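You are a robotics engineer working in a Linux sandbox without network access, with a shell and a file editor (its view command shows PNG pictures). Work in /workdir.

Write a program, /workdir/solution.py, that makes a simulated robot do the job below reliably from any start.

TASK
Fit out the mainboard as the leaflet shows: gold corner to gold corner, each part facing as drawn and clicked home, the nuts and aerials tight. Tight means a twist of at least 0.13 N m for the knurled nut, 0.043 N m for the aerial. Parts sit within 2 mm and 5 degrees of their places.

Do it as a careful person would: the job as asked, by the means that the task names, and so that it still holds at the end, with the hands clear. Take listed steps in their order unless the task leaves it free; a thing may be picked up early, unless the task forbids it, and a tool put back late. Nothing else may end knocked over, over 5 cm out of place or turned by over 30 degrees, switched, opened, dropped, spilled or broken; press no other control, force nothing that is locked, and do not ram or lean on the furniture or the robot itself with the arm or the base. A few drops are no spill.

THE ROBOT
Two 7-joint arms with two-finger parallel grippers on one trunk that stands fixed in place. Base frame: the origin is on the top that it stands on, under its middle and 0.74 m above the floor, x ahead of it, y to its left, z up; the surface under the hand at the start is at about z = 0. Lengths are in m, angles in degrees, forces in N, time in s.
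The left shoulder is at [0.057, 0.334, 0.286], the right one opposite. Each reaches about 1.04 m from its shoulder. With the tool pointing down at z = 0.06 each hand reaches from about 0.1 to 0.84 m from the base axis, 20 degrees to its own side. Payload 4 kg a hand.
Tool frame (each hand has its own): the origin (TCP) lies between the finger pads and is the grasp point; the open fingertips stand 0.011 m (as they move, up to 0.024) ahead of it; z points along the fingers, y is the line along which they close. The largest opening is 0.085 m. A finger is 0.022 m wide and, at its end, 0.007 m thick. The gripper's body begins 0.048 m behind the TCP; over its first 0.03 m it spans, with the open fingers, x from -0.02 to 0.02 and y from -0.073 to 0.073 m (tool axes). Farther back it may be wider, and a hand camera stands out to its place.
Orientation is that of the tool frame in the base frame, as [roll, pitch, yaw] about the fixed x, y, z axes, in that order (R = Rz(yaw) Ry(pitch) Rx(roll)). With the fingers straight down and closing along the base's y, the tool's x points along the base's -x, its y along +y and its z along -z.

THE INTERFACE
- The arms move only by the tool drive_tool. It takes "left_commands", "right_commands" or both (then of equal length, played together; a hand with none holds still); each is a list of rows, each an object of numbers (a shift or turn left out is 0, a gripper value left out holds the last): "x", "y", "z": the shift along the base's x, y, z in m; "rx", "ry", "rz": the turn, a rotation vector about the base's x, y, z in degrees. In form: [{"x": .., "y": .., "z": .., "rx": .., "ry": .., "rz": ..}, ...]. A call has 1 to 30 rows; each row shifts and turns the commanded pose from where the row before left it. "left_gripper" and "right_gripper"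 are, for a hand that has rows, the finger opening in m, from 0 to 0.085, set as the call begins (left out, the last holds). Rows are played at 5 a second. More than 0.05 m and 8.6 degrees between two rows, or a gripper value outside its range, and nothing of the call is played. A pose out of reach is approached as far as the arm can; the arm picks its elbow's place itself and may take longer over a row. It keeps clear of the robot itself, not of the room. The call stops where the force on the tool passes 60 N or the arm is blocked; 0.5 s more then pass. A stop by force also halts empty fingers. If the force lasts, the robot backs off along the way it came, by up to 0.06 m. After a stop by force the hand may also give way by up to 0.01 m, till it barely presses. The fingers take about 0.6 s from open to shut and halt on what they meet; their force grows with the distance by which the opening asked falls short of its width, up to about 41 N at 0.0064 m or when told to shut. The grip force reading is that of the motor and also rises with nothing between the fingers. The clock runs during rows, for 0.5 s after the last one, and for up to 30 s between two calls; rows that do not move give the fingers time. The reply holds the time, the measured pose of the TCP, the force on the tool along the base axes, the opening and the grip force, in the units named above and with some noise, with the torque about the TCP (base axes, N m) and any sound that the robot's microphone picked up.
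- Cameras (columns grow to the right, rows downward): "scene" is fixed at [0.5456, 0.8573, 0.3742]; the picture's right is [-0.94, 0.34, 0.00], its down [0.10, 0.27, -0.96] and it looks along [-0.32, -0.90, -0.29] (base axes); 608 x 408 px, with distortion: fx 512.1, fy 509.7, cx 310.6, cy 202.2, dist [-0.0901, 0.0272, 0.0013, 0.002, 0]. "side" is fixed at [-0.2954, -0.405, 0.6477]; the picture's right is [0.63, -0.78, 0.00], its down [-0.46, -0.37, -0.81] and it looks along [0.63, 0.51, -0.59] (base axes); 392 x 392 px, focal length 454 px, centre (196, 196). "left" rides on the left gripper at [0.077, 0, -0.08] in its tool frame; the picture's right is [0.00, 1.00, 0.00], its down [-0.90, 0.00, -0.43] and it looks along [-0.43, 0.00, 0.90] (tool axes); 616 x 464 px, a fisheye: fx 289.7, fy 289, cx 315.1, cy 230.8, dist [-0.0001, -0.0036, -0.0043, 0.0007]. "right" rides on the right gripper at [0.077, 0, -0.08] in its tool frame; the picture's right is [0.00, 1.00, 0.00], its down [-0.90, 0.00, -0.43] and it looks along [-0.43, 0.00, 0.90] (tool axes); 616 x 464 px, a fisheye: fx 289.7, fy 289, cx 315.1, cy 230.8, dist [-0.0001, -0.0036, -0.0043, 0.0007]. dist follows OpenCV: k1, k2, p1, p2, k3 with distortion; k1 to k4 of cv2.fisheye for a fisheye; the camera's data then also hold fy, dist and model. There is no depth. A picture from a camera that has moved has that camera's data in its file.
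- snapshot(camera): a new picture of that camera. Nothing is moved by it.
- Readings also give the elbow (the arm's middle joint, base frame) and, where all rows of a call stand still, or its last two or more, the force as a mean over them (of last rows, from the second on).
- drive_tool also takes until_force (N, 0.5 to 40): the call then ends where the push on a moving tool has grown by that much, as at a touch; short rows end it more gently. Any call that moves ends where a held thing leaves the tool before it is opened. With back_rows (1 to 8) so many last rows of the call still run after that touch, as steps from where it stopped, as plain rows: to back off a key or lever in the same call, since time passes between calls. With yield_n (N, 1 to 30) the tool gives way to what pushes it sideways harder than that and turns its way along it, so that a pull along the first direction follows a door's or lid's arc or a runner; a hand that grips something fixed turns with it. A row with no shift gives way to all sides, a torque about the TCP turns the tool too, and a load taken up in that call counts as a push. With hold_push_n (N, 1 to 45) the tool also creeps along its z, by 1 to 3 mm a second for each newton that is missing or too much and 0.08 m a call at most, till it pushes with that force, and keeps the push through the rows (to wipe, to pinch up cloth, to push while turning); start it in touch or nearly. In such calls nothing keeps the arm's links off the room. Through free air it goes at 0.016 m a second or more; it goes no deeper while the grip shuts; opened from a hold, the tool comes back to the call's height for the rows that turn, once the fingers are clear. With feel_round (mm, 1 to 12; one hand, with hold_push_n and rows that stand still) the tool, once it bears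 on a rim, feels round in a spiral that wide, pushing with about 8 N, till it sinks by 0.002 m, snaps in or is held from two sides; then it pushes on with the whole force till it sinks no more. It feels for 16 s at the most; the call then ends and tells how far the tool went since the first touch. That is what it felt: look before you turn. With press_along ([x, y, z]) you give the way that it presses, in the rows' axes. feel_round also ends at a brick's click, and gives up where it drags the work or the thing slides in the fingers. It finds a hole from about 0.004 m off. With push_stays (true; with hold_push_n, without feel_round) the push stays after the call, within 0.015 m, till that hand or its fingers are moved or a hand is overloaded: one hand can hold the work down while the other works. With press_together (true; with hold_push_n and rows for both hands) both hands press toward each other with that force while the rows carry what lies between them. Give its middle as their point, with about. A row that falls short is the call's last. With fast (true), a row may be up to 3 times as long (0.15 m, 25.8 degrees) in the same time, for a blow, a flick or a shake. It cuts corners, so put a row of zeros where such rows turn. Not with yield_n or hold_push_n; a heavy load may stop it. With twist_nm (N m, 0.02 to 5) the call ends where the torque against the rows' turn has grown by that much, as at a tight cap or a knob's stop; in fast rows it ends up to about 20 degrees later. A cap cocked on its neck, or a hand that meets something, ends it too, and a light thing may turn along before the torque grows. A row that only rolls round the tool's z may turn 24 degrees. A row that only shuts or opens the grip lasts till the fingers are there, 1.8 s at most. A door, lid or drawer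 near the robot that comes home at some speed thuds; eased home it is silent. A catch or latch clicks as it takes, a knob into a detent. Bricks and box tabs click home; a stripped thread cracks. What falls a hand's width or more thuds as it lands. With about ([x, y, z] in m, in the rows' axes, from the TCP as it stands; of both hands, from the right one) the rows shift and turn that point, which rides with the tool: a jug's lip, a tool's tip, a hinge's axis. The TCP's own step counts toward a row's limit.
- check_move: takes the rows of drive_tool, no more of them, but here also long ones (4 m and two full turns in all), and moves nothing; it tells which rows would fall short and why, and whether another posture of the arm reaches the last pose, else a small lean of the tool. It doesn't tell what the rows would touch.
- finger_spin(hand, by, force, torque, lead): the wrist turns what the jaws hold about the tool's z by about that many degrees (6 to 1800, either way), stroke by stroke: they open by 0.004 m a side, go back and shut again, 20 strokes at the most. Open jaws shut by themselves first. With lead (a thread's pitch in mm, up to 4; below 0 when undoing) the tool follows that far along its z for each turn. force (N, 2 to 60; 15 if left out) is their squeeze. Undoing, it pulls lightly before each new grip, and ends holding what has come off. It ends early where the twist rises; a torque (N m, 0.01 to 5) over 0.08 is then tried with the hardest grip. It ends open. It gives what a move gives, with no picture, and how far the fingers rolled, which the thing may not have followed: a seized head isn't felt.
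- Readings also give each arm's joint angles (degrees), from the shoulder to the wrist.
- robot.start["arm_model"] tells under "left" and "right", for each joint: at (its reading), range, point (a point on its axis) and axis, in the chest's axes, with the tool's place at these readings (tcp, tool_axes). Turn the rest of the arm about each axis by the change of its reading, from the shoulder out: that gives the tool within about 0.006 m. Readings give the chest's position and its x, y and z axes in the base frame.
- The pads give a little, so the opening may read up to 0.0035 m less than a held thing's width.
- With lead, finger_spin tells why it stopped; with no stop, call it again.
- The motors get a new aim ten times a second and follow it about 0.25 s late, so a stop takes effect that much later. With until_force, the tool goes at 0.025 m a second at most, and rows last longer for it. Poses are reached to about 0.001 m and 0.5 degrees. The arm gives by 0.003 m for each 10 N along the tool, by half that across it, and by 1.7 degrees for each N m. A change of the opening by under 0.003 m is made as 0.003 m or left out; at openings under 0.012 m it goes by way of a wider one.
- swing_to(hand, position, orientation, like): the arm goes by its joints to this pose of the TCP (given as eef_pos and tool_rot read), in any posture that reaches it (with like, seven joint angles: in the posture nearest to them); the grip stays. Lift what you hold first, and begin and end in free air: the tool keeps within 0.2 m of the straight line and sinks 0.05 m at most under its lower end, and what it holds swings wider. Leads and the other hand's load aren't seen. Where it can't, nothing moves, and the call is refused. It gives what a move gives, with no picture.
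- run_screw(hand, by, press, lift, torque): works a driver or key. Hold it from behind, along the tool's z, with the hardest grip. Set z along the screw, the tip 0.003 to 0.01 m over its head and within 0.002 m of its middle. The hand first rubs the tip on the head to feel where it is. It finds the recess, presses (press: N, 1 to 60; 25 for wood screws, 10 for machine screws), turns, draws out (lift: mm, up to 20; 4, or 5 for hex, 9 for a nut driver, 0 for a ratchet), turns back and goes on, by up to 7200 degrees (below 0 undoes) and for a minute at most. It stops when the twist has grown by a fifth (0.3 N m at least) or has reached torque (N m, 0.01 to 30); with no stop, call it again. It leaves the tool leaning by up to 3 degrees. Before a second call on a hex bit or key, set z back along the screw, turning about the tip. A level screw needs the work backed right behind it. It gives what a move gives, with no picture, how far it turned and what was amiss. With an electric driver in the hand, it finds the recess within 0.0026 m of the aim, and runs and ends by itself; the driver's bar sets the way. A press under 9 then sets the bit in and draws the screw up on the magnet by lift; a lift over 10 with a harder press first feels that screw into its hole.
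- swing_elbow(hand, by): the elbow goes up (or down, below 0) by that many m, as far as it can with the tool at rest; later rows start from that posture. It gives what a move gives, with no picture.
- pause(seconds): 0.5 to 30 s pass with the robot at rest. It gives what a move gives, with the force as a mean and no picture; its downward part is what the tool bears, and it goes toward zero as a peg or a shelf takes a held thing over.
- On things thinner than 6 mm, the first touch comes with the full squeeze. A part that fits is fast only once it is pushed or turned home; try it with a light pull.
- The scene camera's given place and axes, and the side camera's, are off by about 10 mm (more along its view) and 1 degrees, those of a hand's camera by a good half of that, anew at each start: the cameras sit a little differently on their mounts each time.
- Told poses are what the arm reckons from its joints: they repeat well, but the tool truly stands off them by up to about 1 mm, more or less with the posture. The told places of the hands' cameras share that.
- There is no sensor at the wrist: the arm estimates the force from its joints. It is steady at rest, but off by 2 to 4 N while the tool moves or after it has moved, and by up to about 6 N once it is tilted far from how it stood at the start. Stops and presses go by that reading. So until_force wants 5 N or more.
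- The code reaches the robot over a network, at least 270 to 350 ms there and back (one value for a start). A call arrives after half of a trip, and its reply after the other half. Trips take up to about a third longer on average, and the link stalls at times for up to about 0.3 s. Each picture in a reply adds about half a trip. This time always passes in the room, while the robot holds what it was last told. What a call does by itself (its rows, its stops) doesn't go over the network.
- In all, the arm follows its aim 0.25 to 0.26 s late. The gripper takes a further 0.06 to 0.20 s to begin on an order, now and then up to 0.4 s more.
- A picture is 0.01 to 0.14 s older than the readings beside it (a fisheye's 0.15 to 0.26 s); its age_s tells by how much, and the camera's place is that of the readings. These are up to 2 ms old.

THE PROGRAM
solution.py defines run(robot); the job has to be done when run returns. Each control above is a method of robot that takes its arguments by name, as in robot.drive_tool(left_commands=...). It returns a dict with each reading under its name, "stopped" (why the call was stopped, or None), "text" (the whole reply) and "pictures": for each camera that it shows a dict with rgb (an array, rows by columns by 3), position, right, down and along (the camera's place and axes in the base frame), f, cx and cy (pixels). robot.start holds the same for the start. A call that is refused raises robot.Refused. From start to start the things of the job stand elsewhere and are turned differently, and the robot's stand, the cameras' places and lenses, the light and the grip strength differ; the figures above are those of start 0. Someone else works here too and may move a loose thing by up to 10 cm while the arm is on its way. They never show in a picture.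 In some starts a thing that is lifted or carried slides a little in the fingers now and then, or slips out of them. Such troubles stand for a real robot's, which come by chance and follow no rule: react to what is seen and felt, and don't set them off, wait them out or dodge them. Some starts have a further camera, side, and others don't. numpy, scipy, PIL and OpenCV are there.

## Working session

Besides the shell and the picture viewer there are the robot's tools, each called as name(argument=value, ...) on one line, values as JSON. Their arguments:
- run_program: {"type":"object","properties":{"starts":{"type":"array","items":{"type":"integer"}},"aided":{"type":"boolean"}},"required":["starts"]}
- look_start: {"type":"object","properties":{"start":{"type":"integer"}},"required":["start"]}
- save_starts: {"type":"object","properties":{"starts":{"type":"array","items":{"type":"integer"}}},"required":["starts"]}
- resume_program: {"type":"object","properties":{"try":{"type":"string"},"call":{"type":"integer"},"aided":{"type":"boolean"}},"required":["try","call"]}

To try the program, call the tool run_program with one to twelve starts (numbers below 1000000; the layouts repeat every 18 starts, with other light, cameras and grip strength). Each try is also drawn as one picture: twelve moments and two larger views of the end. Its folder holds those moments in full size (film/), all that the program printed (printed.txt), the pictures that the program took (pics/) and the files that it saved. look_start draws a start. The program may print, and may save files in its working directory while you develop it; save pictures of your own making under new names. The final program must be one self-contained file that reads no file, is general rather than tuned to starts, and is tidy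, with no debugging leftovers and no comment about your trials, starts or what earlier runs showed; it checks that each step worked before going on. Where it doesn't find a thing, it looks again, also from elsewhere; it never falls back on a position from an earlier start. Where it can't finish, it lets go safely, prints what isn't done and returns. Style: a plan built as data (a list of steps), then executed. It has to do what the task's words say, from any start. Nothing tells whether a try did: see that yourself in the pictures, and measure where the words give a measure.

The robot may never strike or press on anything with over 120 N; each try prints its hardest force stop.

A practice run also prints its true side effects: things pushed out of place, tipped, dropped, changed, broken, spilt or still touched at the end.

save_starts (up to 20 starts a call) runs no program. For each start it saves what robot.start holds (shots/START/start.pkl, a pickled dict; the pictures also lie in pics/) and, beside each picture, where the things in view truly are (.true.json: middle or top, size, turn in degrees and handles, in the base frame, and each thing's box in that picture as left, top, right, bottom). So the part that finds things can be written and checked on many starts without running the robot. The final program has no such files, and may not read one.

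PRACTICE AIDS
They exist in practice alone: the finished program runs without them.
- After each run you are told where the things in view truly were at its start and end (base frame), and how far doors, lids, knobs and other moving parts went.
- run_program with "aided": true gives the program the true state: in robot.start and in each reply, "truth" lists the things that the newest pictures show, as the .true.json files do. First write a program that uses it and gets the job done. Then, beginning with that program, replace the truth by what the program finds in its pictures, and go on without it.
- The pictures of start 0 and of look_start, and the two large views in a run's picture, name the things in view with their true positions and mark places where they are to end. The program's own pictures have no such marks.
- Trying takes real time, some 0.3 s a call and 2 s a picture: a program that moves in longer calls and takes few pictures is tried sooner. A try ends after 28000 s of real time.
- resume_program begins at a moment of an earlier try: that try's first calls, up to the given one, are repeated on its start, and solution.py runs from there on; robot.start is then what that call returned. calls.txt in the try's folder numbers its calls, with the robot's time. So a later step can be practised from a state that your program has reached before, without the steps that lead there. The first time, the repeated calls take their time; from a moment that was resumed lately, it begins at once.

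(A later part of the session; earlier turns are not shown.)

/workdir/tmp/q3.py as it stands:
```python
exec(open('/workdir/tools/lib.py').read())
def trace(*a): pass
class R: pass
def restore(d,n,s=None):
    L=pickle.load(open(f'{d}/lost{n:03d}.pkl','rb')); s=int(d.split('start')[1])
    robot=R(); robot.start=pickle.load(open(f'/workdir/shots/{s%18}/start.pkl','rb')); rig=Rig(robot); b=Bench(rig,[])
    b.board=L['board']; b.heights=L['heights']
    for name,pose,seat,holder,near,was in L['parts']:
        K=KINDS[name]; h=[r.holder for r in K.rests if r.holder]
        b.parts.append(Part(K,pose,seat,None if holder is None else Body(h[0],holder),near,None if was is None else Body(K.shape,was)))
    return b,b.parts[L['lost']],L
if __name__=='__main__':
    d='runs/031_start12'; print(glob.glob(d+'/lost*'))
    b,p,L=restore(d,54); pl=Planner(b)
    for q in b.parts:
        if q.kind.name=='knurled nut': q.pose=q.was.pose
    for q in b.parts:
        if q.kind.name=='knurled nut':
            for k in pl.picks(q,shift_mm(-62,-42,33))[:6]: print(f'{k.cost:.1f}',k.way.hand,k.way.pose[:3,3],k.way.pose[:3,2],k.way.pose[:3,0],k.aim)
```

```bash
cd /workdir; cat src/50_see.py src/55_find.py
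```

```text
# ---------------------------------------------------------------- pictures

NOMINAL_MOUNT = pose_of([0.077, 0.0, -0.0795], Rotation.from_euler("xyz", [-25.5, 0, 90], degrees=True).as_matrix())
TONE_SCALE = np.float32(4096)


def likeness(tints, colours):
    """How well pixels (lightness and chroma) match colours, from 0 to 1."""
    matches = []
    for band in range(2):
        a0, b0, a1, b1, width, dark, light, weight = np.moveaxis(COLOUR_TABLE[colours, band], -1, 0)
        a, b, da, db = tints[..., 1] - a0, tints[..., 2] - b0, a1 - a0, b1 - b0
        along = np.clip((a * da + b * db) / (da * da + db * db), 0, 1)
        shade = np.maximum(np.maximum(dark - tints[..., 0], tints[..., 0] - light), 0) / 0.2
        matches.append(weight * np.exp(-0.5 * (((a - along * da) ** 2 + (b - along * db) ** 2) / width ** 2 + shade ** 2)))
    return np.maximum(*matches)


def without_glare(tints):
    """Give the colours back the depth that the lamp's sheen takes from the wood around them."""
    small = cv2.resize(tints, None, fx=0.25, fy=0.25, interpolation=cv2.INTER_AREA)
    pallor = small[..., 1:] @ NEUTRAL / (NEUTRAL @ NEUTRAL)
    wooden = np.linalg.norm(small[..., 1:] - pallor[..., None] * NEUTRAL, axis=2) < 0.04
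    wooden &= (pallor < 0.62) & (small[..., 0] > -0.3)
    wooden = cv2.erode(wooden.astype(np.float32), np.ones((3, 3)))
    sheen = cv2.GaussianBlur(wooden * pallor, (0, 0), 6) / (cv2.GaussianBlur(wooden, (0, 0), 6) + 0.03)
    sheen = cv2.resize(np.clip(sheen, 0, 0.5), tints.shape[1::-1])
    return np.dstack([tints[..., 0], NEUTRAL + (tints[..., 1:] - NEUTRAL) / (1 - sheen[..., None])])


def log_channels(rgb, blur, floor):
    logs = np.log(cv2.GaussianBlur(rgb.astype(np.float32), (0, 0), blur) + floor)
    return np.dstack([logs.mean(2), logs[..., 0] - logs[..., 1], logs[..., 1] - logs[..., 2]])


class Eye:
    """A hand's camera: its lens, how it sits on the gripper, and how it shows the table's wood."""

    def __init__(self, hand, picture):
        self.hand = hand
        self.focal = np.float32([picture["f"], picture["fy"]])
        self.centre = np.float32([picture["cx"], picture["cy"]])
        self.bend = [float(k) for k in picture["dist"]]
        self.mount = NOMINAL_MOUNT
        self.casts = []

    def stretch(self, angle):
        square = angle * angle
        return 1 + square * (self.bend[0] + square * (self.bend[1] + square * (self.bend[2] + square * self.bend[3])))

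    def pixels(self, points):
        radius = np.hypot(points[..., 0], points[..., 1]) + 1e-9
        angle = np.minimum(np.arctan2(radius, points[..., 2]), 1.5)
        return points[..., :2] * (angle * self.stretch(angle) / radius)[..., None] * self.focal + self.centre

    def rays(self, pixels):
        flat = (pixels - self.centre) / self.focal
        radius = angle = np.linalg.norm(flat, axis=-1) + 1e-9
        for _ in range(4):
            angle = radius / self.stretch(angle)
        return np.concatenate([flat * (np.sin(angle) / radius)[..., None], np.cos(angle)[..., None]], -1)

    def wood_in(self, channels):
        """The wood's lightness in this picture and its chroma in this camera."""
        samples = channels[20:380:4, 70:550:4].reshape(-1, 3)
        samples = samples[samples[:, 0] > np.percentile(samples[:, 0], 30)]
        chroma = np.array([0.17, 0.31])
        for width in (0.08, 0.06, 0.04, 0.03, 0.03, 0.03):
            weights = np.exp(-0.5 * ((samples[:, 1:] - chroma) ** 2).sum(1) / width ** 2) + 1e-9
            chroma = weights @ samples[:, 1:] / weights.sum()
        self.casts.append([*chroma, weights.mean()])
        casts = np.array(self.casts)
        return np.r_[weights @ samples[:, 0] / weights.sum(), np.average(casts[:, :2], 0, casts[:, 2] ** 2)]


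class View:
    """One picture, with the pose and opening of the hand that took it."""

    def __init__(self, eye, picture, tcp, opening):
        axes = Rotation.from_matrix(np.array([picture["right"], picture["down"], picture["along"]]).T).as_matrix()
        self.eye = eye
        self.tool = pose_of(tcp, axes @ NOMINAL_MOUNT[:3, :3].T)
        self.fingers = gripper(self.tool, opening, with_camera=False)
        self.tones = np.int16(TONE_SCALE * log_channels(picture["rgb"], 0.7, 22))
        channels = log_channels(picture["rgb"], 0.8, 5)
        self.tints = np.float16(without_glare(channels - eye.wood_in(channels).astype(np.float32)))
        rows, columns = self.tints.shape[:2]
        grid = np.dstack(np.meshgrid(np.arange(columns), np.arange(rows)))
        self.lit = np.linalg.norm(grid - eye.centre, axis=2) < 1.02 * eye.focal[0]
        self.lit[:5] = self.lit[-5:] = self.lit[:, :5] = self.lit[:, -5:] = False
        coarse = grid[4::8, 4::8]
        hidden = self.fingers.shape.hides(eye.mount[:3, 3], apply(eye.mount, eye.rays(coarse.reshape(-1, 2))))
        hidden = cv2.dilate(hidden.reshape(coarse.shape[:2]).astype(np.uint8), np.ones((3, 3), np.uint8))
        self.clear = self.lit & (cv2.resize(hidden, (columns, rows), interpolation=cv2.INTER_NEAREST) == 0)
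        self.stale = np.zeros_like(self.lit)

    def compare(self, earlier, exempt):
        """Mark as stale what an earlier view from this pose showed alike, but not where the exempt bodies were."""
        grid = np.dstack(np.indices(self.lit.shape)[::-1])
        sources = np.float32(earlier.pixels(apply(self.camera, self.camera[2, 3] * self.eye.rays(grid))))
        before, now = cv2.remap(earlier.tones, sources, None, cv2.INTER_LINEAR) / TONE_SCALE, self.tones / TONE_SCALE
        now -= np.median((now - before)[self.clear], axis=0)
        near = np.ones((3, 3), np.uint8)
        less, more = np.maximum(cv2.erode(before, near) - now, 0), np.maximum(now - cv2.dilate(before, near), 0)
        change = cv2.GaussianBlur(less @ [0.12, 1, 1] + more @ [0.4, 1, 1], (0, 0), 1)
        changed = cv2.morphologyEx(np.uint8(change > 0.03), cv2.MORPH_CLOSE, np.ones((5, 5)))
        self.stale = (changed == 0) & ~self.covered_by(exempt)

    def maps(self, colours):
        """For each of the colours how well each pixel matches it (up to 255), somewhat blurred."""
        tints = np.moveaxis(np.moveaxis(self.tints, 2, 0).astype(np.float32, "C"), 0, 2)
        return np.uint8([255 * cv2.GaussianBlur(likeness(tints, colour), (0, 0), 0.8) for colour in colours])

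    @property
    def camera(self):
        return self.tool @ self.eye.mount

    def pixels(self, points):
        return self.eye.pixels(apply(inv(self.camera), points))

    def index(self, pixels):
        rows, columns = self.lit.shape
        return (np.clip(pixels[..., 1] + 0.5, 0, rows - 1).astype(int),
                np.clip(pixels[..., 0] + 0.5, 0, columns - 1).astype(int))

    def shows(self, points, bodies):
        """Which points are in the picture with neither the fingers nor one of the bodies before them."""
        eye = self.camera[:3, 3]
        seen = self.lit[self.index(self.pixels(points))]
        sight = unit(eye - points)
        ends = points + 0.6 * MM * sight
        for body in (self.fingers, *bodies):
            near = seen & (np.linalg.norm(np.cross(sight, middle_of(body) - eye), axis=1) < body.shape.radius)
            if near.any():
                back = inv(body.pose)
                seen[near] = ~body.shape.hides(apply(back, eye), apply(back, ends[near]))
        return seen

    def covered_by(self, bodies):
        """The pixels that the bodies take up."""
        mask = np.zeros(self.lit.shape, np.uint8)
        for shape, pose in bodies:
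            for block in shape.blocks:
                between = (block[:, None] + block[None]).reshape(-1, 3) / 2 if len(block) <= 8 else block
                cv2.fillConvexPoly(mask, cv2.convexHull(np.int32(np.rint(self.pixels(apply(pose, between))))), 1)
        return mask > 0


# ---------------------------------------------------------------- fitting a shape to pictures

Fit = namedtuple("Fit", "pose score outline colour spread")


def edge_candidates(view, body, others, reach):
    """For each edge sample in sight: where it is, how it moves in the picture, and the picture's edges nearby."""
    edges, turned = body.shape.edges, body.pose[:3, :3].T
    points = apply(body.pose, edges.points)
    sight = unit(view.camera[:3, 3] - points)
    first, second = edges.first @ turned, edges.second @ turned
    facing = np.c_[(first * sight).sum(1), (second * sight).sum(1)]
    contour = facing.min(1) <= 0
    rows = np.flatnonzero((facing.max(1) > 0) & (contour | ((first * second).sum(1) < 0.5)))
    rows = rows[view.shows(points[rows], [body, *others])]
    if not len(rows):
        return None
    points, contour = points[rows], contour[rows]
    pixels = view.pixels(points)
    motion = np.stack([view.pixels(points + step) - pixels for step in np.eye(3) * 1e-5], 2) / 1e-5
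    along = np.einsum("nij,nj->ni", motion, edges.tangents[rows] @ turned)
    weights = np.linalg.norm(along, axis=1) / np.linalg.norm(motion, axis=(1, 2)) * np.where(contour, 1.4, 0.6)
    along = unit(along)
    across = along[:, ::-1] * [1, -1]
    across *= np.sign(np.einsum("ni,nij,nj->n", across, motion, (first + second)[rows]) + 1e-9)[:, None]
    steps = np.arange(-reach - 2, reach + 2.1, 0.5)
    line = (pixels[:, None] + across[:, None] * steps[:, None]).astype(np.float32)
    profiles = [cv2.remap(view.tones, line + np.float32(k * along[:, None]), None, cv2.INTER_LINEAR) / TONE_SCALE
                for k in (-1.5, 0, 1.5)]
    slope = np.linalg.norm(gaussian_filter1d(sum(profiles) / 3, 1.2, axis=1, order=1) * 2, axis=2)
    askew = np.linalg.norm(profiles[2] - profiles[0], axis=2)[:, 4:-4] / 3
    before, here, after = slope[:, 3:-5], slope[:, 4:-4], slope[:, 5:-3]
    offsets = steps[4:-4] + np.clip(0.25 * (before - after) / np.minimum(before + after - 2 * here, -1e-9), -0.3, 0.3)
    match = likeness(view.tints[view.index(line)], edges.colours[rows][:, None])
    backing = 0.3 + 0.7 * match[:, :-8] * np.where(contour[:, None], 1 - 0.4 * match[:, 8:], 1)
    strength = ((here >= before) & (here > after)) * here ** 2 / (here ** 2 + 0.035 ** 2 + 4 * askew ** 2) * backing
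    return points, np.einsum("ni,nij->nj", across, motion), offsets, strength, weights


def gather_edges(views, body, others, reach):
    found = [edge_candidates(view, body, others, reach) for view in views]
    found = [group for group in found if group]
    return [np.concatenate(column) for column in zip(*found)] if found else None


def colour_agreement(views, body, others):
    """How much of the skin in sight shows its colour; small marks count for more than their area."""
    skin, hits, areas = body.shape.skin, np.zeros(len(COLOURS)), np.zeros(len(COLOURS))
    points, normals = apply(body.pose, skin.points), skin.normals @ body.pose[:3, :3].T
    for view in views:
        facing = (normals * unit(view.camera[:3, 3] - points)).sum(1)
        rows = np.flatnonzero(facing > 0.15)
        rows = rows[::1 + len(rows) // 900]
        rows = rows[view.shows(points[rows], [body, *others])]
        match = likeness(view.tints[view.index(view.pixels(points[rows]))], skin.colours[rows])
        hits += np.bincount(skin.colours[rows], facing[rows] * match, len(COLOURS))
        areas += np.bincount(skin.colours[rows], facing[rows], len(COLOURS))
    if not areas.any():
        return 0.0
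    return np.exp(np.average(np.log(0.1 + 0.9 * hits / (areas + 1e-9)), weights=np.sqrt(areas)))


def refine(body, views, slack, others=(), reaches=(5, 3), frame=None):
    """Move a body till its edges lie on the pictures' edges.

    slack is how far it may well be off: three shifts (mm) and three turns (degrees) in the axes of frame,
    by default the base's axes at the body's middle."""
    frame = shift(*middle_of(body)) if frame is None else frame
    prior = np.diag(1 / np.r_[np.multiply(slack[:3], MM), np.radians(slack[3:])] ** 2)
    twist, pose = np.zeros(6), body.pose
    for reach in reaches:
        found = gather_edges(views, Body(body.shape, pose), others, reach)
        if found is None:
            return Fit(body.pose, 0.0, 0.0, 0.0, np.array(slack, float))
        points, gradients, offsets, strength, weights = found
        gradients = gradients @ frame[:3, :3]
        jacobian = np.c_[gradients, np.cross(apply(inv(frame), points) - twist[:3], gradients)]
        step = np.zeros(6)
        for width in np.geomspace(0.7 * reach, 0.7, 7):
            misses = offsets - (jacobian @ step)[:, None]
            votes = strength * np.exp(-0.5 * (misses / width) ** 2)
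            votes *= (weights / (votes.sum(1) + 0.25))[:, None]
            information = (jacobian.T * votes.sum(1)) @ jacobian / 2 + prior
            step += np.linalg.solve(information, jacobian.T @ (votes * misses).sum(1) / 2 - prior @ (twist + step))
        twist += step
        pose = frame @ twist_pose(twist) @ inv(frame) @ body.pose
    support = (strength * np.exp(-0.5 * (offsets - (jacobian @ step)[:, None]) ** 2 / 0.9 ** 2)).max(1)
    outline = weights @ support / (weights.sum() + 2)
    colour = colour_agreement(views, Body(body.shape, pose), others)
    spread = np.sqrt(np.diag(np.linalg.inv(information))) / np.repeat([MM, np.radians(1)], 3)
    return Fit(pose, np.sqrt(outline * colour), outline, colour, spread)


# ---------------------------------------------------------------- searching for a shape

CHANCE = np.random.default_rng(0)
SETTLED = (0, 0, 0.6, 1, 1, 0)
Sighting = namedtuple("Sighting", "rank fit rest")


class Scan:
    """A view made ready for a search: known bodies are left out; floors and what is stale count as bare table."""

    def __init__(self, view, shapes, known=(), floors=()):
        self.eye, self.camera, self.pixels, self.index = view.eye, view.camera, view.pixels, view.index
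        self.clear = view.clear & ~view.covered_by(known)
        colours = sorted({WOOD, *(solid.colour for shape in shapes for solid in shape.solids)})
        self.maps, self.layer = view.maps(colours), np.searchsorted(colours, range(len(COLOURS)))
        self.maps[:, view.stale] //= 4
        self.maps[self.layer[WOOD], view.stale | view.covered_by(floors)] = 255

    def match(self, colours, rows, columns):
        return self.maps[self.layer[colours], rows, columns] / np.float32(255)


class Ground:
    """What a thing may lie on: the tops of the known bodies. The mounts bear it too, but it may stick in them."""
    CELL, CORNER, CELLS = 2 * MM, np.array([-0.3, -0.9]), (900, 650)

    def __init__(self, bodies, mounts=()):
        window = np.ones((5, 5), np.uint8)
        self.lowest, self.highest = cv2.erode(self.tops(bodies), window), cv2.dilate(self.tops([*bodies, *mounts]), window)

    def cells(self, points):
        return np.int32(np.clip(np.rint((points[..., :2] - self.CORNER) / self.CELL), 0, np.subtract(self.CELLS[::-1], 1)))

    def tops(self, bodies):
        heights = np.zeros(self.CELLS, np.float32)
        for block in sorted((apply(pose, block) for shape, pose in bodies for block in shape.blocks), key=lambda block: block[:, 2].max()):
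            cv2.fillConvexPoly(heights, cv2.convexHull(self.cells(block)), float(block[:, 2].max()))
        return heights

    def odds(self, shape, poses):
        """How likely poses are, for neither floating nor being sunk in something."""
        points = shape.sparse[::1 + len(shape.sparse) // 200] @ poses[:, :3, :3].transpose(0, 2, 1) + poses[:, None, :3, 3]
        columns, rows = np.moveaxis(self.cells(points), -1, 0)
        depth = (self.lowest[rows, columns] - points[..., 2]).max(1)
        gap = (points[..., 2] - self.highest[rows, columns]).min(1)
        return np.interp(np.maximum(depth, gap) / MM, (1.5, 8), (1, 0.5))


def view_weights(views, points, count):
    """For each point, weights for the few views that show it largest."""
    weights = np.array([view.clear[view.index(view.pixels(points))]
                        / np.linalg.norm(points - view.camera[:3, 3], axis=1) ** 2 for view in views])
    return np.where(weights >= np.sort(weights, 0)[-min(count, len(views))], weights, 0)


def best_views(views, point, count):
    return [view for view, weight in zip(views, view_weights(views, point[None], count)[:, 0]) if weight > 0]


def glance_at(scan, shape, poses, samples):
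    local = (inv(scan.camera) @ poses).astype(np.float32)
    rotations, offsets = local[:, None, :3, :3], local[:, None, None, :3, 3]
    nearest = (np.float32(-(offsets @ rotations)[:, 0, 0] - shape.middle) @ np.float32(DIRECTIONS.T)).argmax(1)
    points, colours = (table[nearest, :, :samples] for table in shape.sketches)
    rows, columns = scan.index(scan.eye.pixels(points @ rotations.transpose(0, 1, 3, 2) + offsets))
    seen, matches = scan.clear[rows, columns], scan.match(colours, rows, columns)
    matches[:, 1] = (1 - matches[:, 1]) * (0.3 + 0.7 * scan.match(WOOD, rows[:, 1], columns[:, 1]))
    return ((seen * matches).sum(2) / (0.85 * seen.sum(2) + 0.15 * samples)).prod(1)


def glance(shape, poses, scans, count=4, samples=64):
    """A quick score for many poses at once: the skin shows its colours, and at the outline the wood begins."""
    weights = view_weights(scans, poses[:, :3, :3] @ shape.middle + poses[:, :3, 3], count)
    scores = np.zeros(len(poses))
    for scan, weight in zip(scans, weights):
        if weight.any():
            scores[weight > 0] += weight[weight > 0] * glance_at(scan, shape, poses[weight > 0], samples)
    return scores / (weights.sum(0) + 1)


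def proposals(shape, rest, scans, centre, radius):
    """Likely poses for a shape that stands in a rest within a radius of a place."""
    step, middle = 1.3 * shape.halo, apply(rest, shape.middle)
    lever = np.linalg.norm(apply(rest, shape.corners)[:, :2] - middle[:2], axis=1).max()
    spots = np.mgrid[-radius:radius:step, -radius:radius:step].reshape(2, -1).T
    spots = spots[np.linalg.norm(spots, axis=1) < radius] + centre[:2]
    spots = np.c_[spots, np.full(len(spots), middle[2])]
    weights, colours = view_weights(scans, spots, 4), np.setdiff1d(shape.skin.colours, SHINY)[:, None]
    matches = (weight * scan.match(colours, *scan.index(scan.pixels(spots))).max(0) for scan, weight in zip(scans, weights))
    spots = spots[sum(matches) > 0.35 * (weights.sum(0) + 1)]
    found = [np.zeros((0, 4, 4))]
    for yaw in np.linspace(0, 360, int(4.5 * lever / step), endpoint=False) if len(spots) else ():
        poses = np.tile(turn("z", yaw) @ shift(*-middle) @ rest, (len(spots), 1, 1))
        poses[:, :3, 3] += spots
        found.append(poses[np.argsort(-glance(shape, poses, scans, 2, 16))[:60]])
    return np.concatenate(found)


def distinct(shape, poses, rate, count):
    """The best poses with their quick scores, each well away from the better ones."""
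    middles, scores, chosen = poses[:, :3, :3] @ shape.middle + poses[:, :3, 3], rate(shape, poses), []
    while len(chosen) < count and scores.max(initial=0) > 0:
        best = scores.argmax()
        chosen.append((scores[best], poses[best]))
        scores[np.linalg.norm(middles - middles[best], axis=1) < min(0.025, shape.radius)] = 0
    return chosen


def polish(body, rate, slack):
    """Climb to the best quick score by ever smaller random steps; slack as for refine."""
    shape, pose = body
    for scale in (1.0, 0.7, 0.45, 0.3, 0.2):
        steps = CHANCE.normal(size=(120, 6)) * np.r_[np.multiply(slack[:3], MM), np.radians(slack[3:])] * scale
        steps[0] = 0
        moves, middle = np.tile(np.eye(4), (len(steps), 1, 1)), apply(pose, shape.middle)
        moves[:, :3, :3], moves[:, :3, 3] = Rotation.from_rotvec(steps[:, 3:]).as_matrix(), middle + steps[:, :3]
        poses = moves @ shift(*-middle) @ pose
        pose = poses[rate(shape, poses).argmax()]
    return pose


def look_alikes(body):
    """The poses in which a body's bounding box fills the same room, the same side up."""
    shape, pose = body
    up = np.abs(pose[2, :3]).argmax()
    first, second = np.delete(shape.size, up)
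    return [pose @ shift(*shape.middle) @ turn("xyz"[up], angle) @ shift(*-shape.middle)
            for angle in range(0, 360, 90 if abs(first - second) < 0.3 * max(first, second) else 180)]


def search(rests, views, centre, radius, others=(), floors=(), ground=None):
    """Sightings of a thing near a place, best first; it may lie on the floors, and the others may hide it."""
    compared, sightings = [view for view in views if view.stale.any()], []
    scans = [Scan(view, [rest.shape for rest in rests], others, floors) for view in compared or views]

    def rate(shape, poses):
        return glance(shape, poses, scans) * (ground.odds(shape, poses) if ground and len(poses) else 1)

    guesses = [(score, pose, rest) for rest in rests
               for score, pose in distinct(rest.shape, proposals(rest.shape, rest.pose, scans, centre, radius), rate, 8)]
    for _, pose, rest in sorted(guesses, key=lambda guess: -guess[0])[:16]:
        shape, (rise, tilt) = rest.shape, rest.play
        slack = np.array([shape.halo / MM, shape.halo / MM, rise, tilt, tilt, np.degrees(shape.halo / shape.radius)])
        chosen = best_views(views, apply(pose, shape.middle), 4)
        starts = [polish(Body(shape, alike), rate, slack) for alike in look_alikes(Body(shape, pose))]
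        snap = partial(refine, views=chosen, slack=slack + SETTLED, others=[*others, *floors])
        fit = max((snap(Body(shape, start)) for start in starts), key=lambda fit: fit.score)
        if tilt > 5:
            fit = max(fit, snap(Body(shape, fit.pose), reaches=(10, 7, 5, 3)), key=lambda fit: fit.score)
        sightings.append(Sighting(np.sqrt(fit.score * rate(shape, fit.pose[None])[0]), fit, rest))
    return sorted(sightings, key=lambda sighting: -sighting.rank)


def calibrate(eye, views, board):
    """Find how a camera sits on its hand from views of the board; gives the board's fit in them."""
    marks = BOARD.edges.points[::40]
    for slack, reaches in (((12, 12, 12, 2, 2, 2), (9, 6, 4, 3)), ((2, 2, 2, 0.5, 0.5, 0.5), (3, 2))):
        sightings = []
        for view in views:
            seen = view.clear[view.index(view.pixels(apply(board, marks)))]
            if seen.mean() > 0.7:
                start = board
                if slack[0] > 5:
                    start = polish(Body(BOARD, board), partial(glance, scans=[Scan(view, [BOARD])]), (8, 8, 5, 0, 0, 2))
                fit = refine(Body(BOARD, start), [view], slack, reaches=reaches)
                sightings.append((fit.score, view, marks[seen], view.pixels(apply(fit.pose, marks[seen]))))
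        sightings = [sighting for sighting in sightings if sighting[0] > 0.75 * max(each[0] for each in sightings)]
        if len(sightings) < 3:
            raise Trouble("too few good views of the board")
        flat = shift(*board[:2, 3]) @ turn("z", yaw_of(board))

        def misses(x):
            mount, pose = NOMINAL_MOUNT @ twist_pose(x[:6]), flat @ twist_pose(x[6:])
            errors = [(eye.pixels(apply(inv(view.tool @ mount) @ pose, points)) - pixels).ravel()
                      for _, view, points, pixels in sightings]
            return np.concatenate([*errors, x[:6] / 0.005, x[8:11] / [0.0002, 0.0005, 0.0005]])

        solution = least_squares(misses, np.zeros(12), loss="soft_l1", x_scale=0.01).x
        eye.mount, board = NOMINAL_MOUNT @ twist_pose(solution[:6]), flat @ twist_pose(solution[6:])
    return refine(Body(BOARD, board), [sighting[1] for sighting in sightings], (1, 1, 1, 0.3, 0.3, 0.3), reaches=(2,))
```

```bash
cd /workdir; cat src/70_bench.py tools/dev.py tools/drop.py tools/rep.sh
```

```text
# ---------------------------------------------------------------- what is known of the work place

TRUNK = Body(Shape([rod((0, 0), 55, (0, 75), "black"), box((-115, 80), span(0, 60), (75, 100), "black"),
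                    rod((-15, 0), 32, (100, 260), "black")], 8), np.eye(4))
TABLE_MIDDLE, TABLE_RADIUS = np.array([0.3, 0.05]), 0.55
OUTLOOKS = ((0.43, 0.36, 180), (0.26, 0.25, 155), (0.45, 0.08, 120), (0.24, 0.50, 190))
CELL, CORNER, CELLS = 0.008, np.array([-0.2, -0.8]), (130, 200)
SPOTS = np.indices(CELLS).reshape(2, -1).T * CELL + CORNER
ROOM, HEADROOM, LOOSE_HEIGHT = 8 * MM, 20 * MM, 20 * MM
WORTH_A_LOOK, PLAUSIBLE, CONVINCING = 0.27, 0.36, 0.48
STILL_THERE = 0.33


@dataclass(eq=False)
class Part:
    """One part of the job: lying about (pose), fitted (seat, in the board's frame), in a hand, or lost near a point."""
    kind: Kind
    pose: np.ndarray = None
    seat: np.ndarray = None
    holder: Body = None
    lost_near: np.ndarray = None
    was: Body = None

    @property
    def body(self):
        return Body(self.kind.shape, self.pose)

    def lose(self, point):
        self.was = self.was if self.pose is None else self.body
        self.pose, self.seat, self.lost_near = None, None, point


def cell_of(points):
    cells = np.clip(np.rint((points[..., :2] - CORNER) / CELL).astype(int), 0, np.subtract(CELLS, 1))
    return cells[..., 0], cells[..., 1]


def skimming(relief, poses, cloud):
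    """The poses, each at the height at which a cloud of points in its frame just passes over a relief."""
    points = cloud @ poses[:, :3, :3].transpose(0, 2, 1) + poses[:, None, :3, 3]
    poses = poses.copy()
    poses[:, 2, 3] += (relief[cell_of(points)] - points[..., 2]).max(1) + HEADROOM
    return poses


def footprint(bodies):
    """The cells of the table that the bodies stand over, with a margin."""
    cells = np.zeros(CELLS, np.uint8)
    for shape, pose in bodies:
        cells[cell_of(apply(pose, shape.cloud))] = 1
    return cv2.dilate(cells, np.ones((5, 5), np.uint8)) > 0


def clearance(hand, body):
    """How near a body comes to a gripper, if nearer than ROOM; below zero where they overlap."""
    points = apply(inv(hand.pose) @ body.pose, body.shape.cloud)
    near = (np.abs(points - hand.shape.middle) < hand.shape.size / 2 + ROOM).all(1)
    return hand.shape.depths(points[near]).min(initial=ROOM) if near.any() else ROOM


def tightness(gap):
    return np.inf if gap < -2 * MM else 1.5 * (1 - min(gap, ROOM) / ROOM) ** 2 + 3 * max(0.0, 1 - gap / MM)


class Bench:
    """The board, the parts and whatever else stands on the table, as the hands' cameras have shown them."""

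    def __init__(self, rig, parts):
        self.rig, self.parts = rig, parts
        self.board = None
        self.overview, self.recent = [], []
        self.heights = np.zeros(CELLS)

    def bodies(self, but=None):
        """The board, then the robot's trunk, the holders and the parts."""
        parts = [part for part in self.parts if part is not but]
        return [Body(BOARD, self.board), TRUNK, *(part.holder for part in parts if part.holder),
                *(Body(part.kind.shape, self.board @ part.seat) for part in parts if part.seat is not None),
                *(part.body for part in parts if part.pose is not None)]

    def around(self, part):
        """All bodies but the part's own."""
        return self.bodies(but=part) + [part.holder] * bool(part.holder)

    def chart(self):
        """Map how high unknown things may reach: up to where some picture shows the bare wood behind."""
        levels = np.array([0.003, 0.012, 0.025, 0.04, 0.06, 0.09, 0.13, 0.18, 0.27])
        free = np.zeros((len(levels), len(SPOTS)), bool)
        for view in self.overview:
            bare = cv2.erode((view.clear & (view.maps([WOOD])[0] > 90)).astype(np.uint8), np.ones((3, 3), np.uint8)) > 0
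            free |= [bare[view.index(view.pixels(np.c_[SPOTS, np.full(len(SPOTS), level)]))] for level in levels]
        free[-1] = True
        self.heights = np.where(footprint(self.bodies()), 0, (levels - levels[0])[free.argmax(0)].reshape(CELLS))

    def crowding(self, hand, bodies):
        """A cost for a gripper's nearness to the table, to the bodies and to what the map leaves in doubt."""
        points = apply(hand.pose, hand.shape.cloud[::7])
        cost = 12 * np.clip((self.heights[cell_of(points)] - points[:, 2]) / 0.01 + 0.3, 0, 1).mean()
        cost += tightness(2 * apply(hand.pose, hand.shape.corners)[:, 2].min())
        for body in bodies:
            if np.linalg.norm((middle_of(body) - hand.pose[:3, 3])[:2]) < body.shape.radius + 0.16 and cost < np.inf:
                cost += tightness(clearance(hand, body))
        return cost

    def relief(self, part, *hands):
        """How high all but a part reaches over each cell: small loose things may lie anywhere, tall ones not at a hand."""
        heights = np.where(footprint(hands), LOOSE_HEIGHT, np.maximum(self.heights, LOOSE_HEIGHT))
        for shape, pose in self.around(part):
            points = apply(pose, shape.cloud)
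            np.maximum.at(heights, cell_of(points), points[:, 2])
        return cv2.dilate(heights, np.ones((3, 3), np.uint8))

    def free_spots(self, radius):
        """Places with this much bare table around them, and how much room there is."""
        taken = footprint(self.bodies()) | (self.heights > 0.01)
        room = cv2.distanceTransform((~taken).astype(np.uint8), cv2.DIST_L2, 5).ravel() * CELL
        coarse = (np.indices(CELLS).reshape(2, -1) % 4 == 0).all(0)
        return SPOTS[coarse & (room > radius)], room[coarse & (room > radius)]

    # ---- taking views

    def look_from(self, hand, poses):
        views = []
        for pose in poses:
            if self.rig.get_ready(hand, [pose], 0.085):
                self.rig.travel(hand, pose)
                views.append(self.rig.look(hand))
        return views

    def look_round(self, hand, height):
        """Views of this hand's half of the table."""
        side = self.rig.chains[hand].side
        self.rig.clear_way(hand)
        return self.look_from(hand, [shift(x, side * y, height) @ turn("z", side * yaw) @ DOWN for x, y, yaw in OUTLOOKS])

    def circle_board(self, hand):
        """Views of the board from all sides, with the hand at different slants."""
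        chain, middle, poses = self.rig.chains[hand], apply(self.board, BOARD.middle), []
        heading = np.degrees(np.arctan2(*(chain.points[1] - middle)[1::-1]))
        for yaw, pitch, roll in ((-80, 0, 0), (-25, -20, 0), (25, 0, 20), (80, 0, 0)):
            slant = turn("z", heading + yaw) @ DOWN @ turn("y", pitch) @ turn("x", roll * chain.side)
            poses.append(shift(*middle - apply(slant @ NOMINAL_MOUNT, 0.27 * unit([0, -0.2, 1]))) @ slant)
        return self.look_from(hand, poses)

    def look_again(self, part, earlier_views):
        """Take views anew, with all marked as stale that cannot be the part."""
        views = []
        for earlier in earlier_views:
            self.rig.clear_way(earlier.eye.hand)
            for view in self.look_from(earlier.eye.hand, [earlier.tool]):
                view.compare(earlier, [part.was] * bool(part.was))
                trace("again", view.number, earlier.number)
                views.append(view)
        return views

    def look_at(self, point, count, rise=0.095):
        """Views of a point from different sides, with the hand that high over it or, where it must be, higher."""
        poses = np.array([shift(*point[:2], point[2] + rise + more) @ turn("z", yaw) @ DOWN @ shift(x=aside)
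                          for yaw in range(0, 360, 30) for more in (0, 0.04, 0.09) for aside in (0.015, 0.06)])
        bodies = self.bodies()
        costs = np.array([4 * self.crowding(gripper(raised(pose, -0.015), 0.085), bodies) for pose in poses])
        costs += 15 * np.linalg.norm(poses[:, :3, 3] - point, axis=1)
        costs, views = np.array([costs + self.rig.chains[hand].postures(poses)[1] for hand in HANDS]), []
        for _ in range(count + 8):
            idle = [[0.4 * (hand != self.rig.busy)] for hand in HANDS]
            side, best = np.unravel_index((costs + idle).argmin(), costs.shape)
            if len(views) == count or costs[side, best] == np.inf:
                break
            costs[side, best] = np.inf
            self.rig.clear_way(HANDS[side])
            for view in self.look_from(HANDS[side], [poses[best]]):
                views.append(view)
                costs += 3 * np.clip(0.3 + poses[:, :3, 0] @ view.tool[:3, 0], 0, None)
        if not views:
            raise Trouble("no hand can look there")
        return views

    # ---- the board

    def find_board(self, views, centre, radius):
        sightings = search([lying(BOARD, UPRIGHT, play=(5, 1))], views, centre, radius)
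        if not sightings:
            raise Trouble("the board is not in sight")
        self.board = sightings[0].fit.pose

    def survey(self, height):
        """Look the table over with both hands, find the board and calibrate the cameras on it."""
        overview = []
        for hand in HANDS:
            views = self.look_round(hand, height)
            self.find_board(views, TABLE_MIDDLE, 0.45)
            views += self.circle_board(hand)
            fit = calibrate(self.rig.eyes[hand], views, self.board)
            if fit.score < 0.4:
                raise Trouble("the board is not in sight")
            self.board = fit.pose
            overview += views
        self.overview, self.recent = overview, []
        self.chart()

    def follow_board(self, views, held=()):
        """Correct the board's pose by new views; False if it is no longer there."""
        fit = refine(Body(BOARD, self.board), views, (2, 2, 1, 0.15, 0.15, 0.6), [*self.bodies()[1:], *held], (6, 4, 2))
        trace("board", f"v{views[0].number} s{fit.score:.2f}", pose_twist(inv(self.board) @ fit.pose) * np.repeat([1000, 57.3], 3))
        if fit.score > STILL_THERE:
            self.board = fit.pose
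        return fit.score > STILL_THERE

    def check_board(self):
        views = self.look_at(apply(self.board, BOARD.middle), 2, 0.2)
        if not self.follow_board(views):
            self.find_board(views, self.board[:3, 3], 0.15)
            self.follow_board(views)

    # ---- the parts

    def sightings(self, part, rests, views, centre, radius):
        board, *others = self.bodies(but=part)
        if part.lost_near is None:
            return search(rests, views, centre, radius, [board, *others])
        return search(rests, views, centre, radius, others, [board], Ground([board, *others], [part.holder] * bool(part.holder)))

    def pick_out(self, part, rests, views, centre, radius):
        """Search views for a part, look at the likeliest sightings from close by, and take the best if it is good."""
        guesses, looks = self.sightings(part, rests, views, centre, radius), []
        points = [apply(guess.fit.pose, part.kind.shape.middle) for guess in guesses]
        odds = [guess.rank - 0.5 * max(0.0, np.linalg.norm(point - self.board[:3, 3]) - 0.33) for guess, point in zip(guesses, points)]
        for k in np.argsort(odds)[::-1]:
            best = max((sighting.rank for sighting, _ in looks), default=0)
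            if best > CONVINCING or len(looks) == 4 or guesses[k].rank < max(WORTH_A_LOOK, 0.8 * best):
                break
            if all(np.linalg.norm(apply(sighting.fit.pose, part.kind.shape.middle) - points[k]) > 0.02 for sighting, _ in looks):
                close = self.look_at(points[k], 2) + [view for view in best_views(views, points[k], 4) if view.stale.any()]
                sightings = self.sightings(part, rests, close, points[k], 0.025)
                trace("find", part.kind, guesses[k], sightings, close)
                looks += [(sighting, close) for sighting in sightings[:1]]
        looks = [look for look in looks if look[0].rank > PLAUSIBLE]
        if looks:
            self.adopt(part, *max(looks, key=lambda look: look[0].rank))
        return bool(looks)

    def adopt(self, part, sighting, views):
        shape, pose = part.kind.shape, sighting.fit.pose
        if sighting.rest.holder:
            part.holder = Body(sighting.rest.holder, part.kind.levelled(pose))
        settled, tilted = (refine(Body(shape, pose), views, slack, self.around(part), reaches=(4, 3, 2))
                           for slack in ((1, 1, 0.5, 0.5, 0.5, 1), (2, 2, 3, 6, 6, 3)))
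        is_tilted = tilted.score > 1.03 * settled.score and apart(tilted.pose, settled.pose)[1] > 6
        part.pose, part.lost_near = part.kind.levelled((tilted if is_tilted else settled).pose), None
        self.heights[footprint([part.body, *[part.holder] * bool(part.holder)])] = 0
        self.recent = views + self.recent[:6]

    def find(self, part):
        """Find a part in the overview, first next to the kind that it is stored beside."""
        kind = part.kind
        beside = [other.holder for other in self.parts if other.kind.name == kind.beside and other.holder]
        places = [(middle_of(holder), 0.16) for holder in beside[:1]] + [(TABLE_MIDDLE, TABLE_RADIUS)]
        return any(self.pick_out(part, kind.rests, self.overview + self.recent, *place) for place in places)

    def find_again(self, part, seat):
        """Find a lost part, however it lies now: by what has changed where it was lost, then anywhere, then from new sides."""
        kind, point = part.kind, part.lost_near
        anyhow = kind.tumbled(0, (2, 3)) + [rest for floor in (0.008, 0.019, 0.032) for rest in kind.tumbled(floor, (6, 14))]
        if point is not None:
            point = np.r_[point[:2], 0.02]
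            nearest = best_views(self.overview, point, 4)
            views = self.look_again(part, nearest)
            if self.pick_out(part, anyhow, views, point, 0.15):
                return True
            views += self.look_again(part, [view for view in self.overview if view not in nearest])
            if self.pick_out(part, anyhow, views, TABLE_MIDDLE, TABLE_RADIUS):
                return True
            if self.pick_out(part, anyhow, self.look_at(point, 3, 0.19), point, 0.15):
                return True
        self.recent = [view for hand in HANDS for view in self.look_round(hand, CHANCE.uniform(0.21, 0.3))]
        return self.pick_out(part, kind.rests + kind.tumbled(0, (2, 3)), self.recent, TABLE_MIDDLE, TABLE_RADIUS)

    def follow_part(self, part, view):
        """Correct a lying part's pose by one more view; False if it is no longer there."""
        fit = refine(part.body, [view], (2, 2, 0.6, 0.4, 0.4, 2), self.around(part), reaches=(6, 4, 2))
        trace("fit", "hover", part.kind, fit, view)
        if fit.score > STILL_THERE:
            part.pose = part.kind.levelled(fit.pose)
        return fit.score > STILL_THERE

    def shows_seated(self, part, views, score):
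        """Whether the views show a part on its seat, with a fit that scores this well."""
        body = Body(part.kind.shape, self.board @ part.seat)
        fit = refine(body, views, (0.7, 0.7, 3, 2, 2, 1), self.around(part), (5, 3))
        trace("fit", f"home {pose_twist(inv(body.pose) @ fit.pose) * np.repeat([1000, 57.3], 3)}", part.kind, fit, views[0])
        distance, angle = apart(body.pose, fit.pose)
        return fit.score > score and distance < 2.5 * MM and angle < 5


# ================= development harness
import pickle as _pk, time as _time
np.set_printoptions(precision=2, suppress=True, linewidth=190)
_LOG = open('log.txt', 'a')
_N = [0]
def log(*a):
    print(*a, file=_LOG, flush=True)
_look = Rig.look
def _dev_look(self, hand):
    self.call("pause", seconds=0.5)
    reply = self.robot.snapshot(camera=hand); picture = reply["pictures"][hand]
    view = View(self.eyes[hand], picture, self.pose(hand)[:3, 3], self.width(hand))
    view.number = _N[0]; _N[0] += 1; view.truth = reply.get("truth")
    _pk.dump(dict(pic=picture, hand=hand, truth=reply.get('truth'), mount=self.eyes[hand].mount, rd={k: v for k, v in self.reading.items() if k not in ('pictures', 'truth')}), open(f'v{view.number:03d}.pkl', 'wb'))
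    log(f'  look {view.number} {hand}')
    return view
Rig.look = _dev_look
_call = Rig.call
def _dev_call(self, control, **a):
    r = _call(self, control, **a)
    hand = a.get('hand') or next((h for h in HANDS if h + '_commands' in a), None)
    if hand:
        t = [l[:170] for l in r["text"].split("\n") if not l.startswith(("left_", "right_", "chest", "clock", "truth")) and "joints allow" not in l]
        opts = {k: v for k, v in a.items() if 'commands' not in k and k not in ('hand', 'position', 'orientation', 'like')}
        log(f"    {r['clock']:.0f} {control[:5]} {hand[0]} n{len(a.get(hand + '_commands', ()))} {opts or ''} p{(np.array(r[hand + '_eef_pos']) * 1000).round(1)} q{np.round(r[hand + '_joint angles']).astype(int)} Fz{r[hand + '_contact_force'][2]} w{r[hand + '_gripper_width'] * 1000:.1f}", '|'.join(t).replace("the force on the tool changed by as much as was asked; the commanded pose now lies on the row's line, as far along as the tool got", "UF"))
    return r
Rig.call = _dev_call
_KN={'processor':'processor','heat sink':'heat sink','knurled nut':'knurled nut','small fan':'fan','memory module':'memory module','power module':'power module','graphics card':'graphics card','boot stick':'boot stick','solid-state drive':'drive','aerial':'aerial'}
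def _err(kind, pose, view):
    m = apply(pose, kind.shape.middle)
    ts = [t for t in getattr(view, 'truth', None) or () if _KN.get(t['name']) == kind.name]
    if not ts: return f'at {(m*1000).round(1)}'
    t = min(ts, key=lambda t: np.linalg.norm(m - t['centre']))
    return f"at {(m*1000).round(0)} err {((m - t['centre'])*1000).round(1)} yaw {(yaw_of(pose) - t['yaw'] + 180) % 360 - 180:.0f} tilt {np.degrees(np.arccos(np.clip(pose[2,2],-1,1))):.0f}/{t['tilt']}"
def trace(what, *a):
    if what == 'find':
        kind, guess, sightings, views = a
        s = sightings[0] if sightings else None
        log(f"FIND {kind.name} v{[v.number for v in views]} guess {guess.rank:.2f}" if guess else f"FIND {kind.name} v{[v.number for v in views]}", f"close {s.rank:.2f} o{s.fit.outline:.2f} c{s.fit.colour:.2f} {_err(kind, s.fit.pose, views[-1])}" if s else 'none')
    elif what == 'fit':
        tag, kind, fit, view = a
        log(f"FIT {tag} {kind.name} v{view.number} s{fit.score:.2f} o{fit.outline:.2f} c{fit.colour:.2f} {_err(kind, fit.pose, view)}")
    else:
        log(what.upper(), *a)
_again = Bench.find_again
def _dev_again(self, part, seat):
    _pk.dump(dict(board=self.board, heights=self.heights, lost=self.parts.index(part), seat=seat, overview=[v.number for v in self.overview], first=_N[0],
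                  parts=[(p.kind.name, p.pose, p.seat, p.holder and p.holder.pose, p.lost_near, p.was and p.was.pose) for p in self.parts]), open(f'lost{_N[0]:03d}.pkl', 'wb'))
    t = _time.process_time()
    found = _again(self, part, seat)
    log("FOUND" if found else "NOTFOUND", part.kind.name, f"{_time.process_time() - t:.0f}s", _err(part.kind, part.pose, self.recent[0]) if found else "")
    return found
Bench.find_again = _dev_again


# ---- forced drops (development only)
import random as _rnd
FIRST, LAST = 5, 13
_DROPPED = set()
_carry = Job.carry
_R = _rnd.Random()
def _drop_carry(self, target):
    rig, hold = self.rig, self.hold
    if id(hold.part) in _DROPPED or (hold.aim == "pass" and _R.random() < 0.5):
        return _carry(self, target)
    _DROPPED.add(id(hold.part))
    follow = rig.follow
    def broken(hand, path):
        rig.follow = follow
        k = _R.randrange(min(15, len(path) - 1) if _R.random() < 0.6 else len(path) - 1)
        if k: rig.drive(hand, rows_through([rig.pose(hand), *path[:k]]))
        width = rig.width(hand)
        rig.drive(hand, rows_through(path[max(k - 1, 0):k + 2]), **{hand + "_gripper": min(0.085, width + 0.008)})
        log("DROP", hold.part.kind.name, k, len(path), (middle_of(self.held_body()) * 1000).round(), rig.reading["text"].partition("heard:")[2][:60].replace("\n", " "))
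        rig.call("pause", seconds=1)
        rig.grip(hand, hold.part.kind.shut * MM)
        raise Trouble("forced drop")
    rig.follow = broken
    _carry(self, target)
Job.carry = _drop_carry
def run(robot):
    job = Job(robot)
    _R.seed(int(robot.start["left_eef_pos"][0] * 1e4))
    undone = []
    for step in PLAN[FIRST:LAST]:
        if not job.carry_out(step):
            undone.append(step); log("FAILED", step.kind)
            with suppress(Trouble): job.regroup()
            for part in job.parts_for(step):
                if part.pose is None and part.was: part.pose = part.was.pose
            if len(undone) == 3: break
    job.finish()
    print("Not done: " + ", ".join(step.kind for step in undone) if undone else "All parts are fitted.")
#!/bin/bash
# short story of the runs given
for d in "$@"; do echo "== $d"; grep '^STEP\|^DROP\|^FOUND\|^NOTFOUND\|^TROUBLE\|^FAILED\|^PICK' $d/log.txt | grep -v 'forced drop' | awk '{if($1=="PICK"){l=$0; n++; next} if(l!=""){k=split(l,a," "); printf " %s%s", a[k], (n>1?"*"n:""); l=""; n=0} if($1=="STEP"){split($0,b,"\047"); printf "\n%s:", b[2]} else if($1=="DROP") printf " DROP"; else if($1=="FOUND"){sub(/.* at /,""); gsub(/ +/," "); printf " <%s>", $0} else if($1=="TROUBLE"){printf " !%s", substr($0,9,34)} else printf " %s", $1} END{if(l!=""){k=split(l,a," "); printf " %s", a[k]}; print ""}' | sed 's/\. / /g; s/\.\]/]/g; s/\[ /[/g; s/ yaw [-0-9]*//g'; done
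```

```bash
cd /workdir; ls runs | tail -50 | tr '\n' ' '; ls runs/038_start0 | grep -v '^v[0-9]' | tr '\n' ' '; cat tmp/r5.py tools/evp.py tools/lost.py; ls tmp/*.png | tr '\n' ' '
```

```text
021_start54 021_start55 021_start57 021_start64 022_start21 022_start22 022_start8 023_start18 023_start21 023_start22 023_start8 024_start18 024_start19 024_start20 024_start21 024_start22 024_start8 025_start8 026_start8 027_start8 029_start10 029_start19 029_start5 029_start6 029_start7 029_start9 030_start9 031_start11 031_start12 032_start12 033_start12 034_start12 034_start13 034_start14 034_start15 034_start16 034_start17 035_start12 035_start13 035_start14 035_start15 036_start2 037_start0 037_start1 037_start3 037_start4 038_start0 038_start1 038_start3 038_start4 calls.txt film film.png log.txt lost045.pkl lost054.pkl lost076.pkl lost082.pkl lost090.pkl lost096.pkl lost104.pkl lost110.pkl lost118.pkl lost124.pkl lost132.pkl lost138.pkl lost146.pkl lost152.pkl lost162.pkl lost168.pkl lost176.pkl lost182.pkl lost190.pkl lost196.pkl lost204.pkl lost210.pkl lost218.pkl lost224.pkl lost232.pkl lost238.pkl lost246.pkl lost252.pkl lost260.pkl lost266.pkl lost279.pkl lost294.pkl lost307.pkl lost315.pkl lost323.pkl lost331.pkl lost339.pkl lost347.pkl lost355.pkl lost363.pkl pics printed.txt solution.py exec(open('/workdir/tools/lost.py').read())
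C=cases(*sorted(glob.glob('runs/'+sys.argv[1])))
for k in map(int,sys.argv[2:]):
    c=C[k]; b,p,L=restore(c['d'],c['n']); p.pose=pickle.load(open(f'tmp/ev{k}.pkl','rb')); b.heights[footprint([p.body])]=0
    print(k,'in board frame',apply(inv(b.board),middle_of(p.body))*1000,'axis',p.pose[:3,2],(inv(b.board)@p.pose)[:3,2]); rows=[]
    G=[(pl,g) for pl,g in site_grips(p) if (pl@g.pose)[2,2]<-0.45]; bodies=b.bodies()
    S={h:b.rig.chains[h].postures([pl@g.pose for pl,g in G])[1] for h in HANDS}
    for i,(pl,g) in enumerate(G):
        hand=gripper(pl@g.pose,g.width+0.006); pts=apply(hand.pose,hand.shape.cloud[::7])
        un=12*np.clip((b.heights[cell_of(pts)]-pts[:,2])/0.01+0.3,0,1).mean()
        cl=[(round(clearance(hand,x)*1000,1),j) for j,x in enumerate(bodies)]
        rows.append((min(min(S['left'][i],S['right'][i]),20)+un+sum(min(tightness(x/1000),20) for x,_ in cl)+g.cost,f"w{g.width*1000:.0f} dir{hand.pose[:3,2]} z{hand.pose[2,3]*1000:.0f} c{g.cost:.1f} L{S['left'][i]:.1f} R{S['right'][i]:.1f} unk{un:.1f} {sorted(cl)[:2]}"))
    for r in sorted(rows)[:6]: print('  ',r[1].replace('np.float64',''))
"offline picks for found drops: python3 tools/evp.py glob [cases]"
exec(open('/workdir/tools/lost.py').read())
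import multiprocessing as mp
C=cases(*sorted(sum((glob.glob('runs/'+g) for g in sys.argv[1].split(',')),[])))
def one(k):
    c=C[k]; b,p,L=restore(c['d'],c['n'])
    if not os.path.exists(f'tmp/ev{k}.pkl'): return f'{k} -'
    p.pose=pickle.load(open(f'tmp/ev{k}.pkl','rb')); b.heights[footprint([p.body])]=0; t0=time.process_time()
    P=Planner(b).picks(p,L['seat'])
    return f"{k:2d} {p.kind.name[:6]} {(middle_of(p.body)*1000).round()} n{len(P)} "+" | ".join(f"{q.aim} {q.cost:.1f} ({q.way.cost:.1f}) {q.way.hand[0]} w{q.way.grip.width*1000:.0f}" for q in P[:2])+f" {time.process_time()-t0:.0f}s"
if __name__=='__main__':
    with mp.Pool(2) as P:
        for o in P.imap(one,list(map(int,sys.argv[2:])) or range(len(C))): print(o,flush=True)
exec(open('/workdir/tmp/q3.py').read().split("if __name__")[0])
import re
def cases(*dirs):
    "first loss after each drop / real slip"
    out=[]
    for d in dirs:
        L=open(d+'/log.txt').read().split('\n'); armed=False; c=None; n=0
        for l in L:
            m=re.match(r'  look (\d+)',l)
            if m: n=int(m[1])+1
            if l.startswith('DROP') or ('TROUBLE' in l and 'left the tool' in l): armed=True
            m=re.match(r'AGAIN (\d+) (\d+)',l)
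            if m and armed:
                armed=False; c=dict(d=d,n=int(m[1]),again=[],close=[])
                if os.path.exists(f"{d}/lost{c['n']:03d}.pkl"): out.append(c)
            if m and c is not None and not c['close']: c['again'].append((int(m[1]),int(m[2])))
            m=re.match(r'FIND (.*?) v\[(.*?)\]',l)
            if m and c is not None: c['close'].append([int(x) for x in m[2].split(',')][:2])
            if l.startswith(('FOUND','NOTFOUND')): c=None
    return out
def setup(c):
    b,p,L=restore(c['d'],c['n']); nums=sorted({n for a in c['again'] for n in a}|{n for k in c['close'] for n in k}|set(range(0,16,5)))
    V={v.number:v for v in load(c['d'],nums)}
    for v in V.values(): pass
    for n,o in c['again']: V[n].compare(V[o],[p.was]*bool(p.was))
    ts=[t for v in V.values() if v.number>=c['n'] for t in v.truth or () if KN.get(t['name'])==p.kind.name]
    known=[middle_of(x) for x in b.bodies(but=p) if x.shape is p.kind.shape]
    ts=[t for t in ts if all(np.linalg.norm(k-t['centre'])>0.008 for k in known)] or ts
    t=min(ts,key=lambda t:np.linalg.norm((np.array(t['centre'])-p.lost_near)[:2]))
    c['name']=f"{c['d'][5:8]}_{c['d'].split('start')[1]}/{c['n']} {p.kind.name[:6]}"
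    return b,p,L,[V[n] for n,o in c['again']],[[V[n] for n in k] for k in c['close']],t,V
def err(p,pose,t):
    m=apply(pose,p.kind.shape.middle); return np.linalg.norm(m-t['centre'])*1000, np.degrees(np.arccos(np.clip(pose[2,2],-1,1)))-t['tilt']
tmp/a.png tmp/m.png 
```

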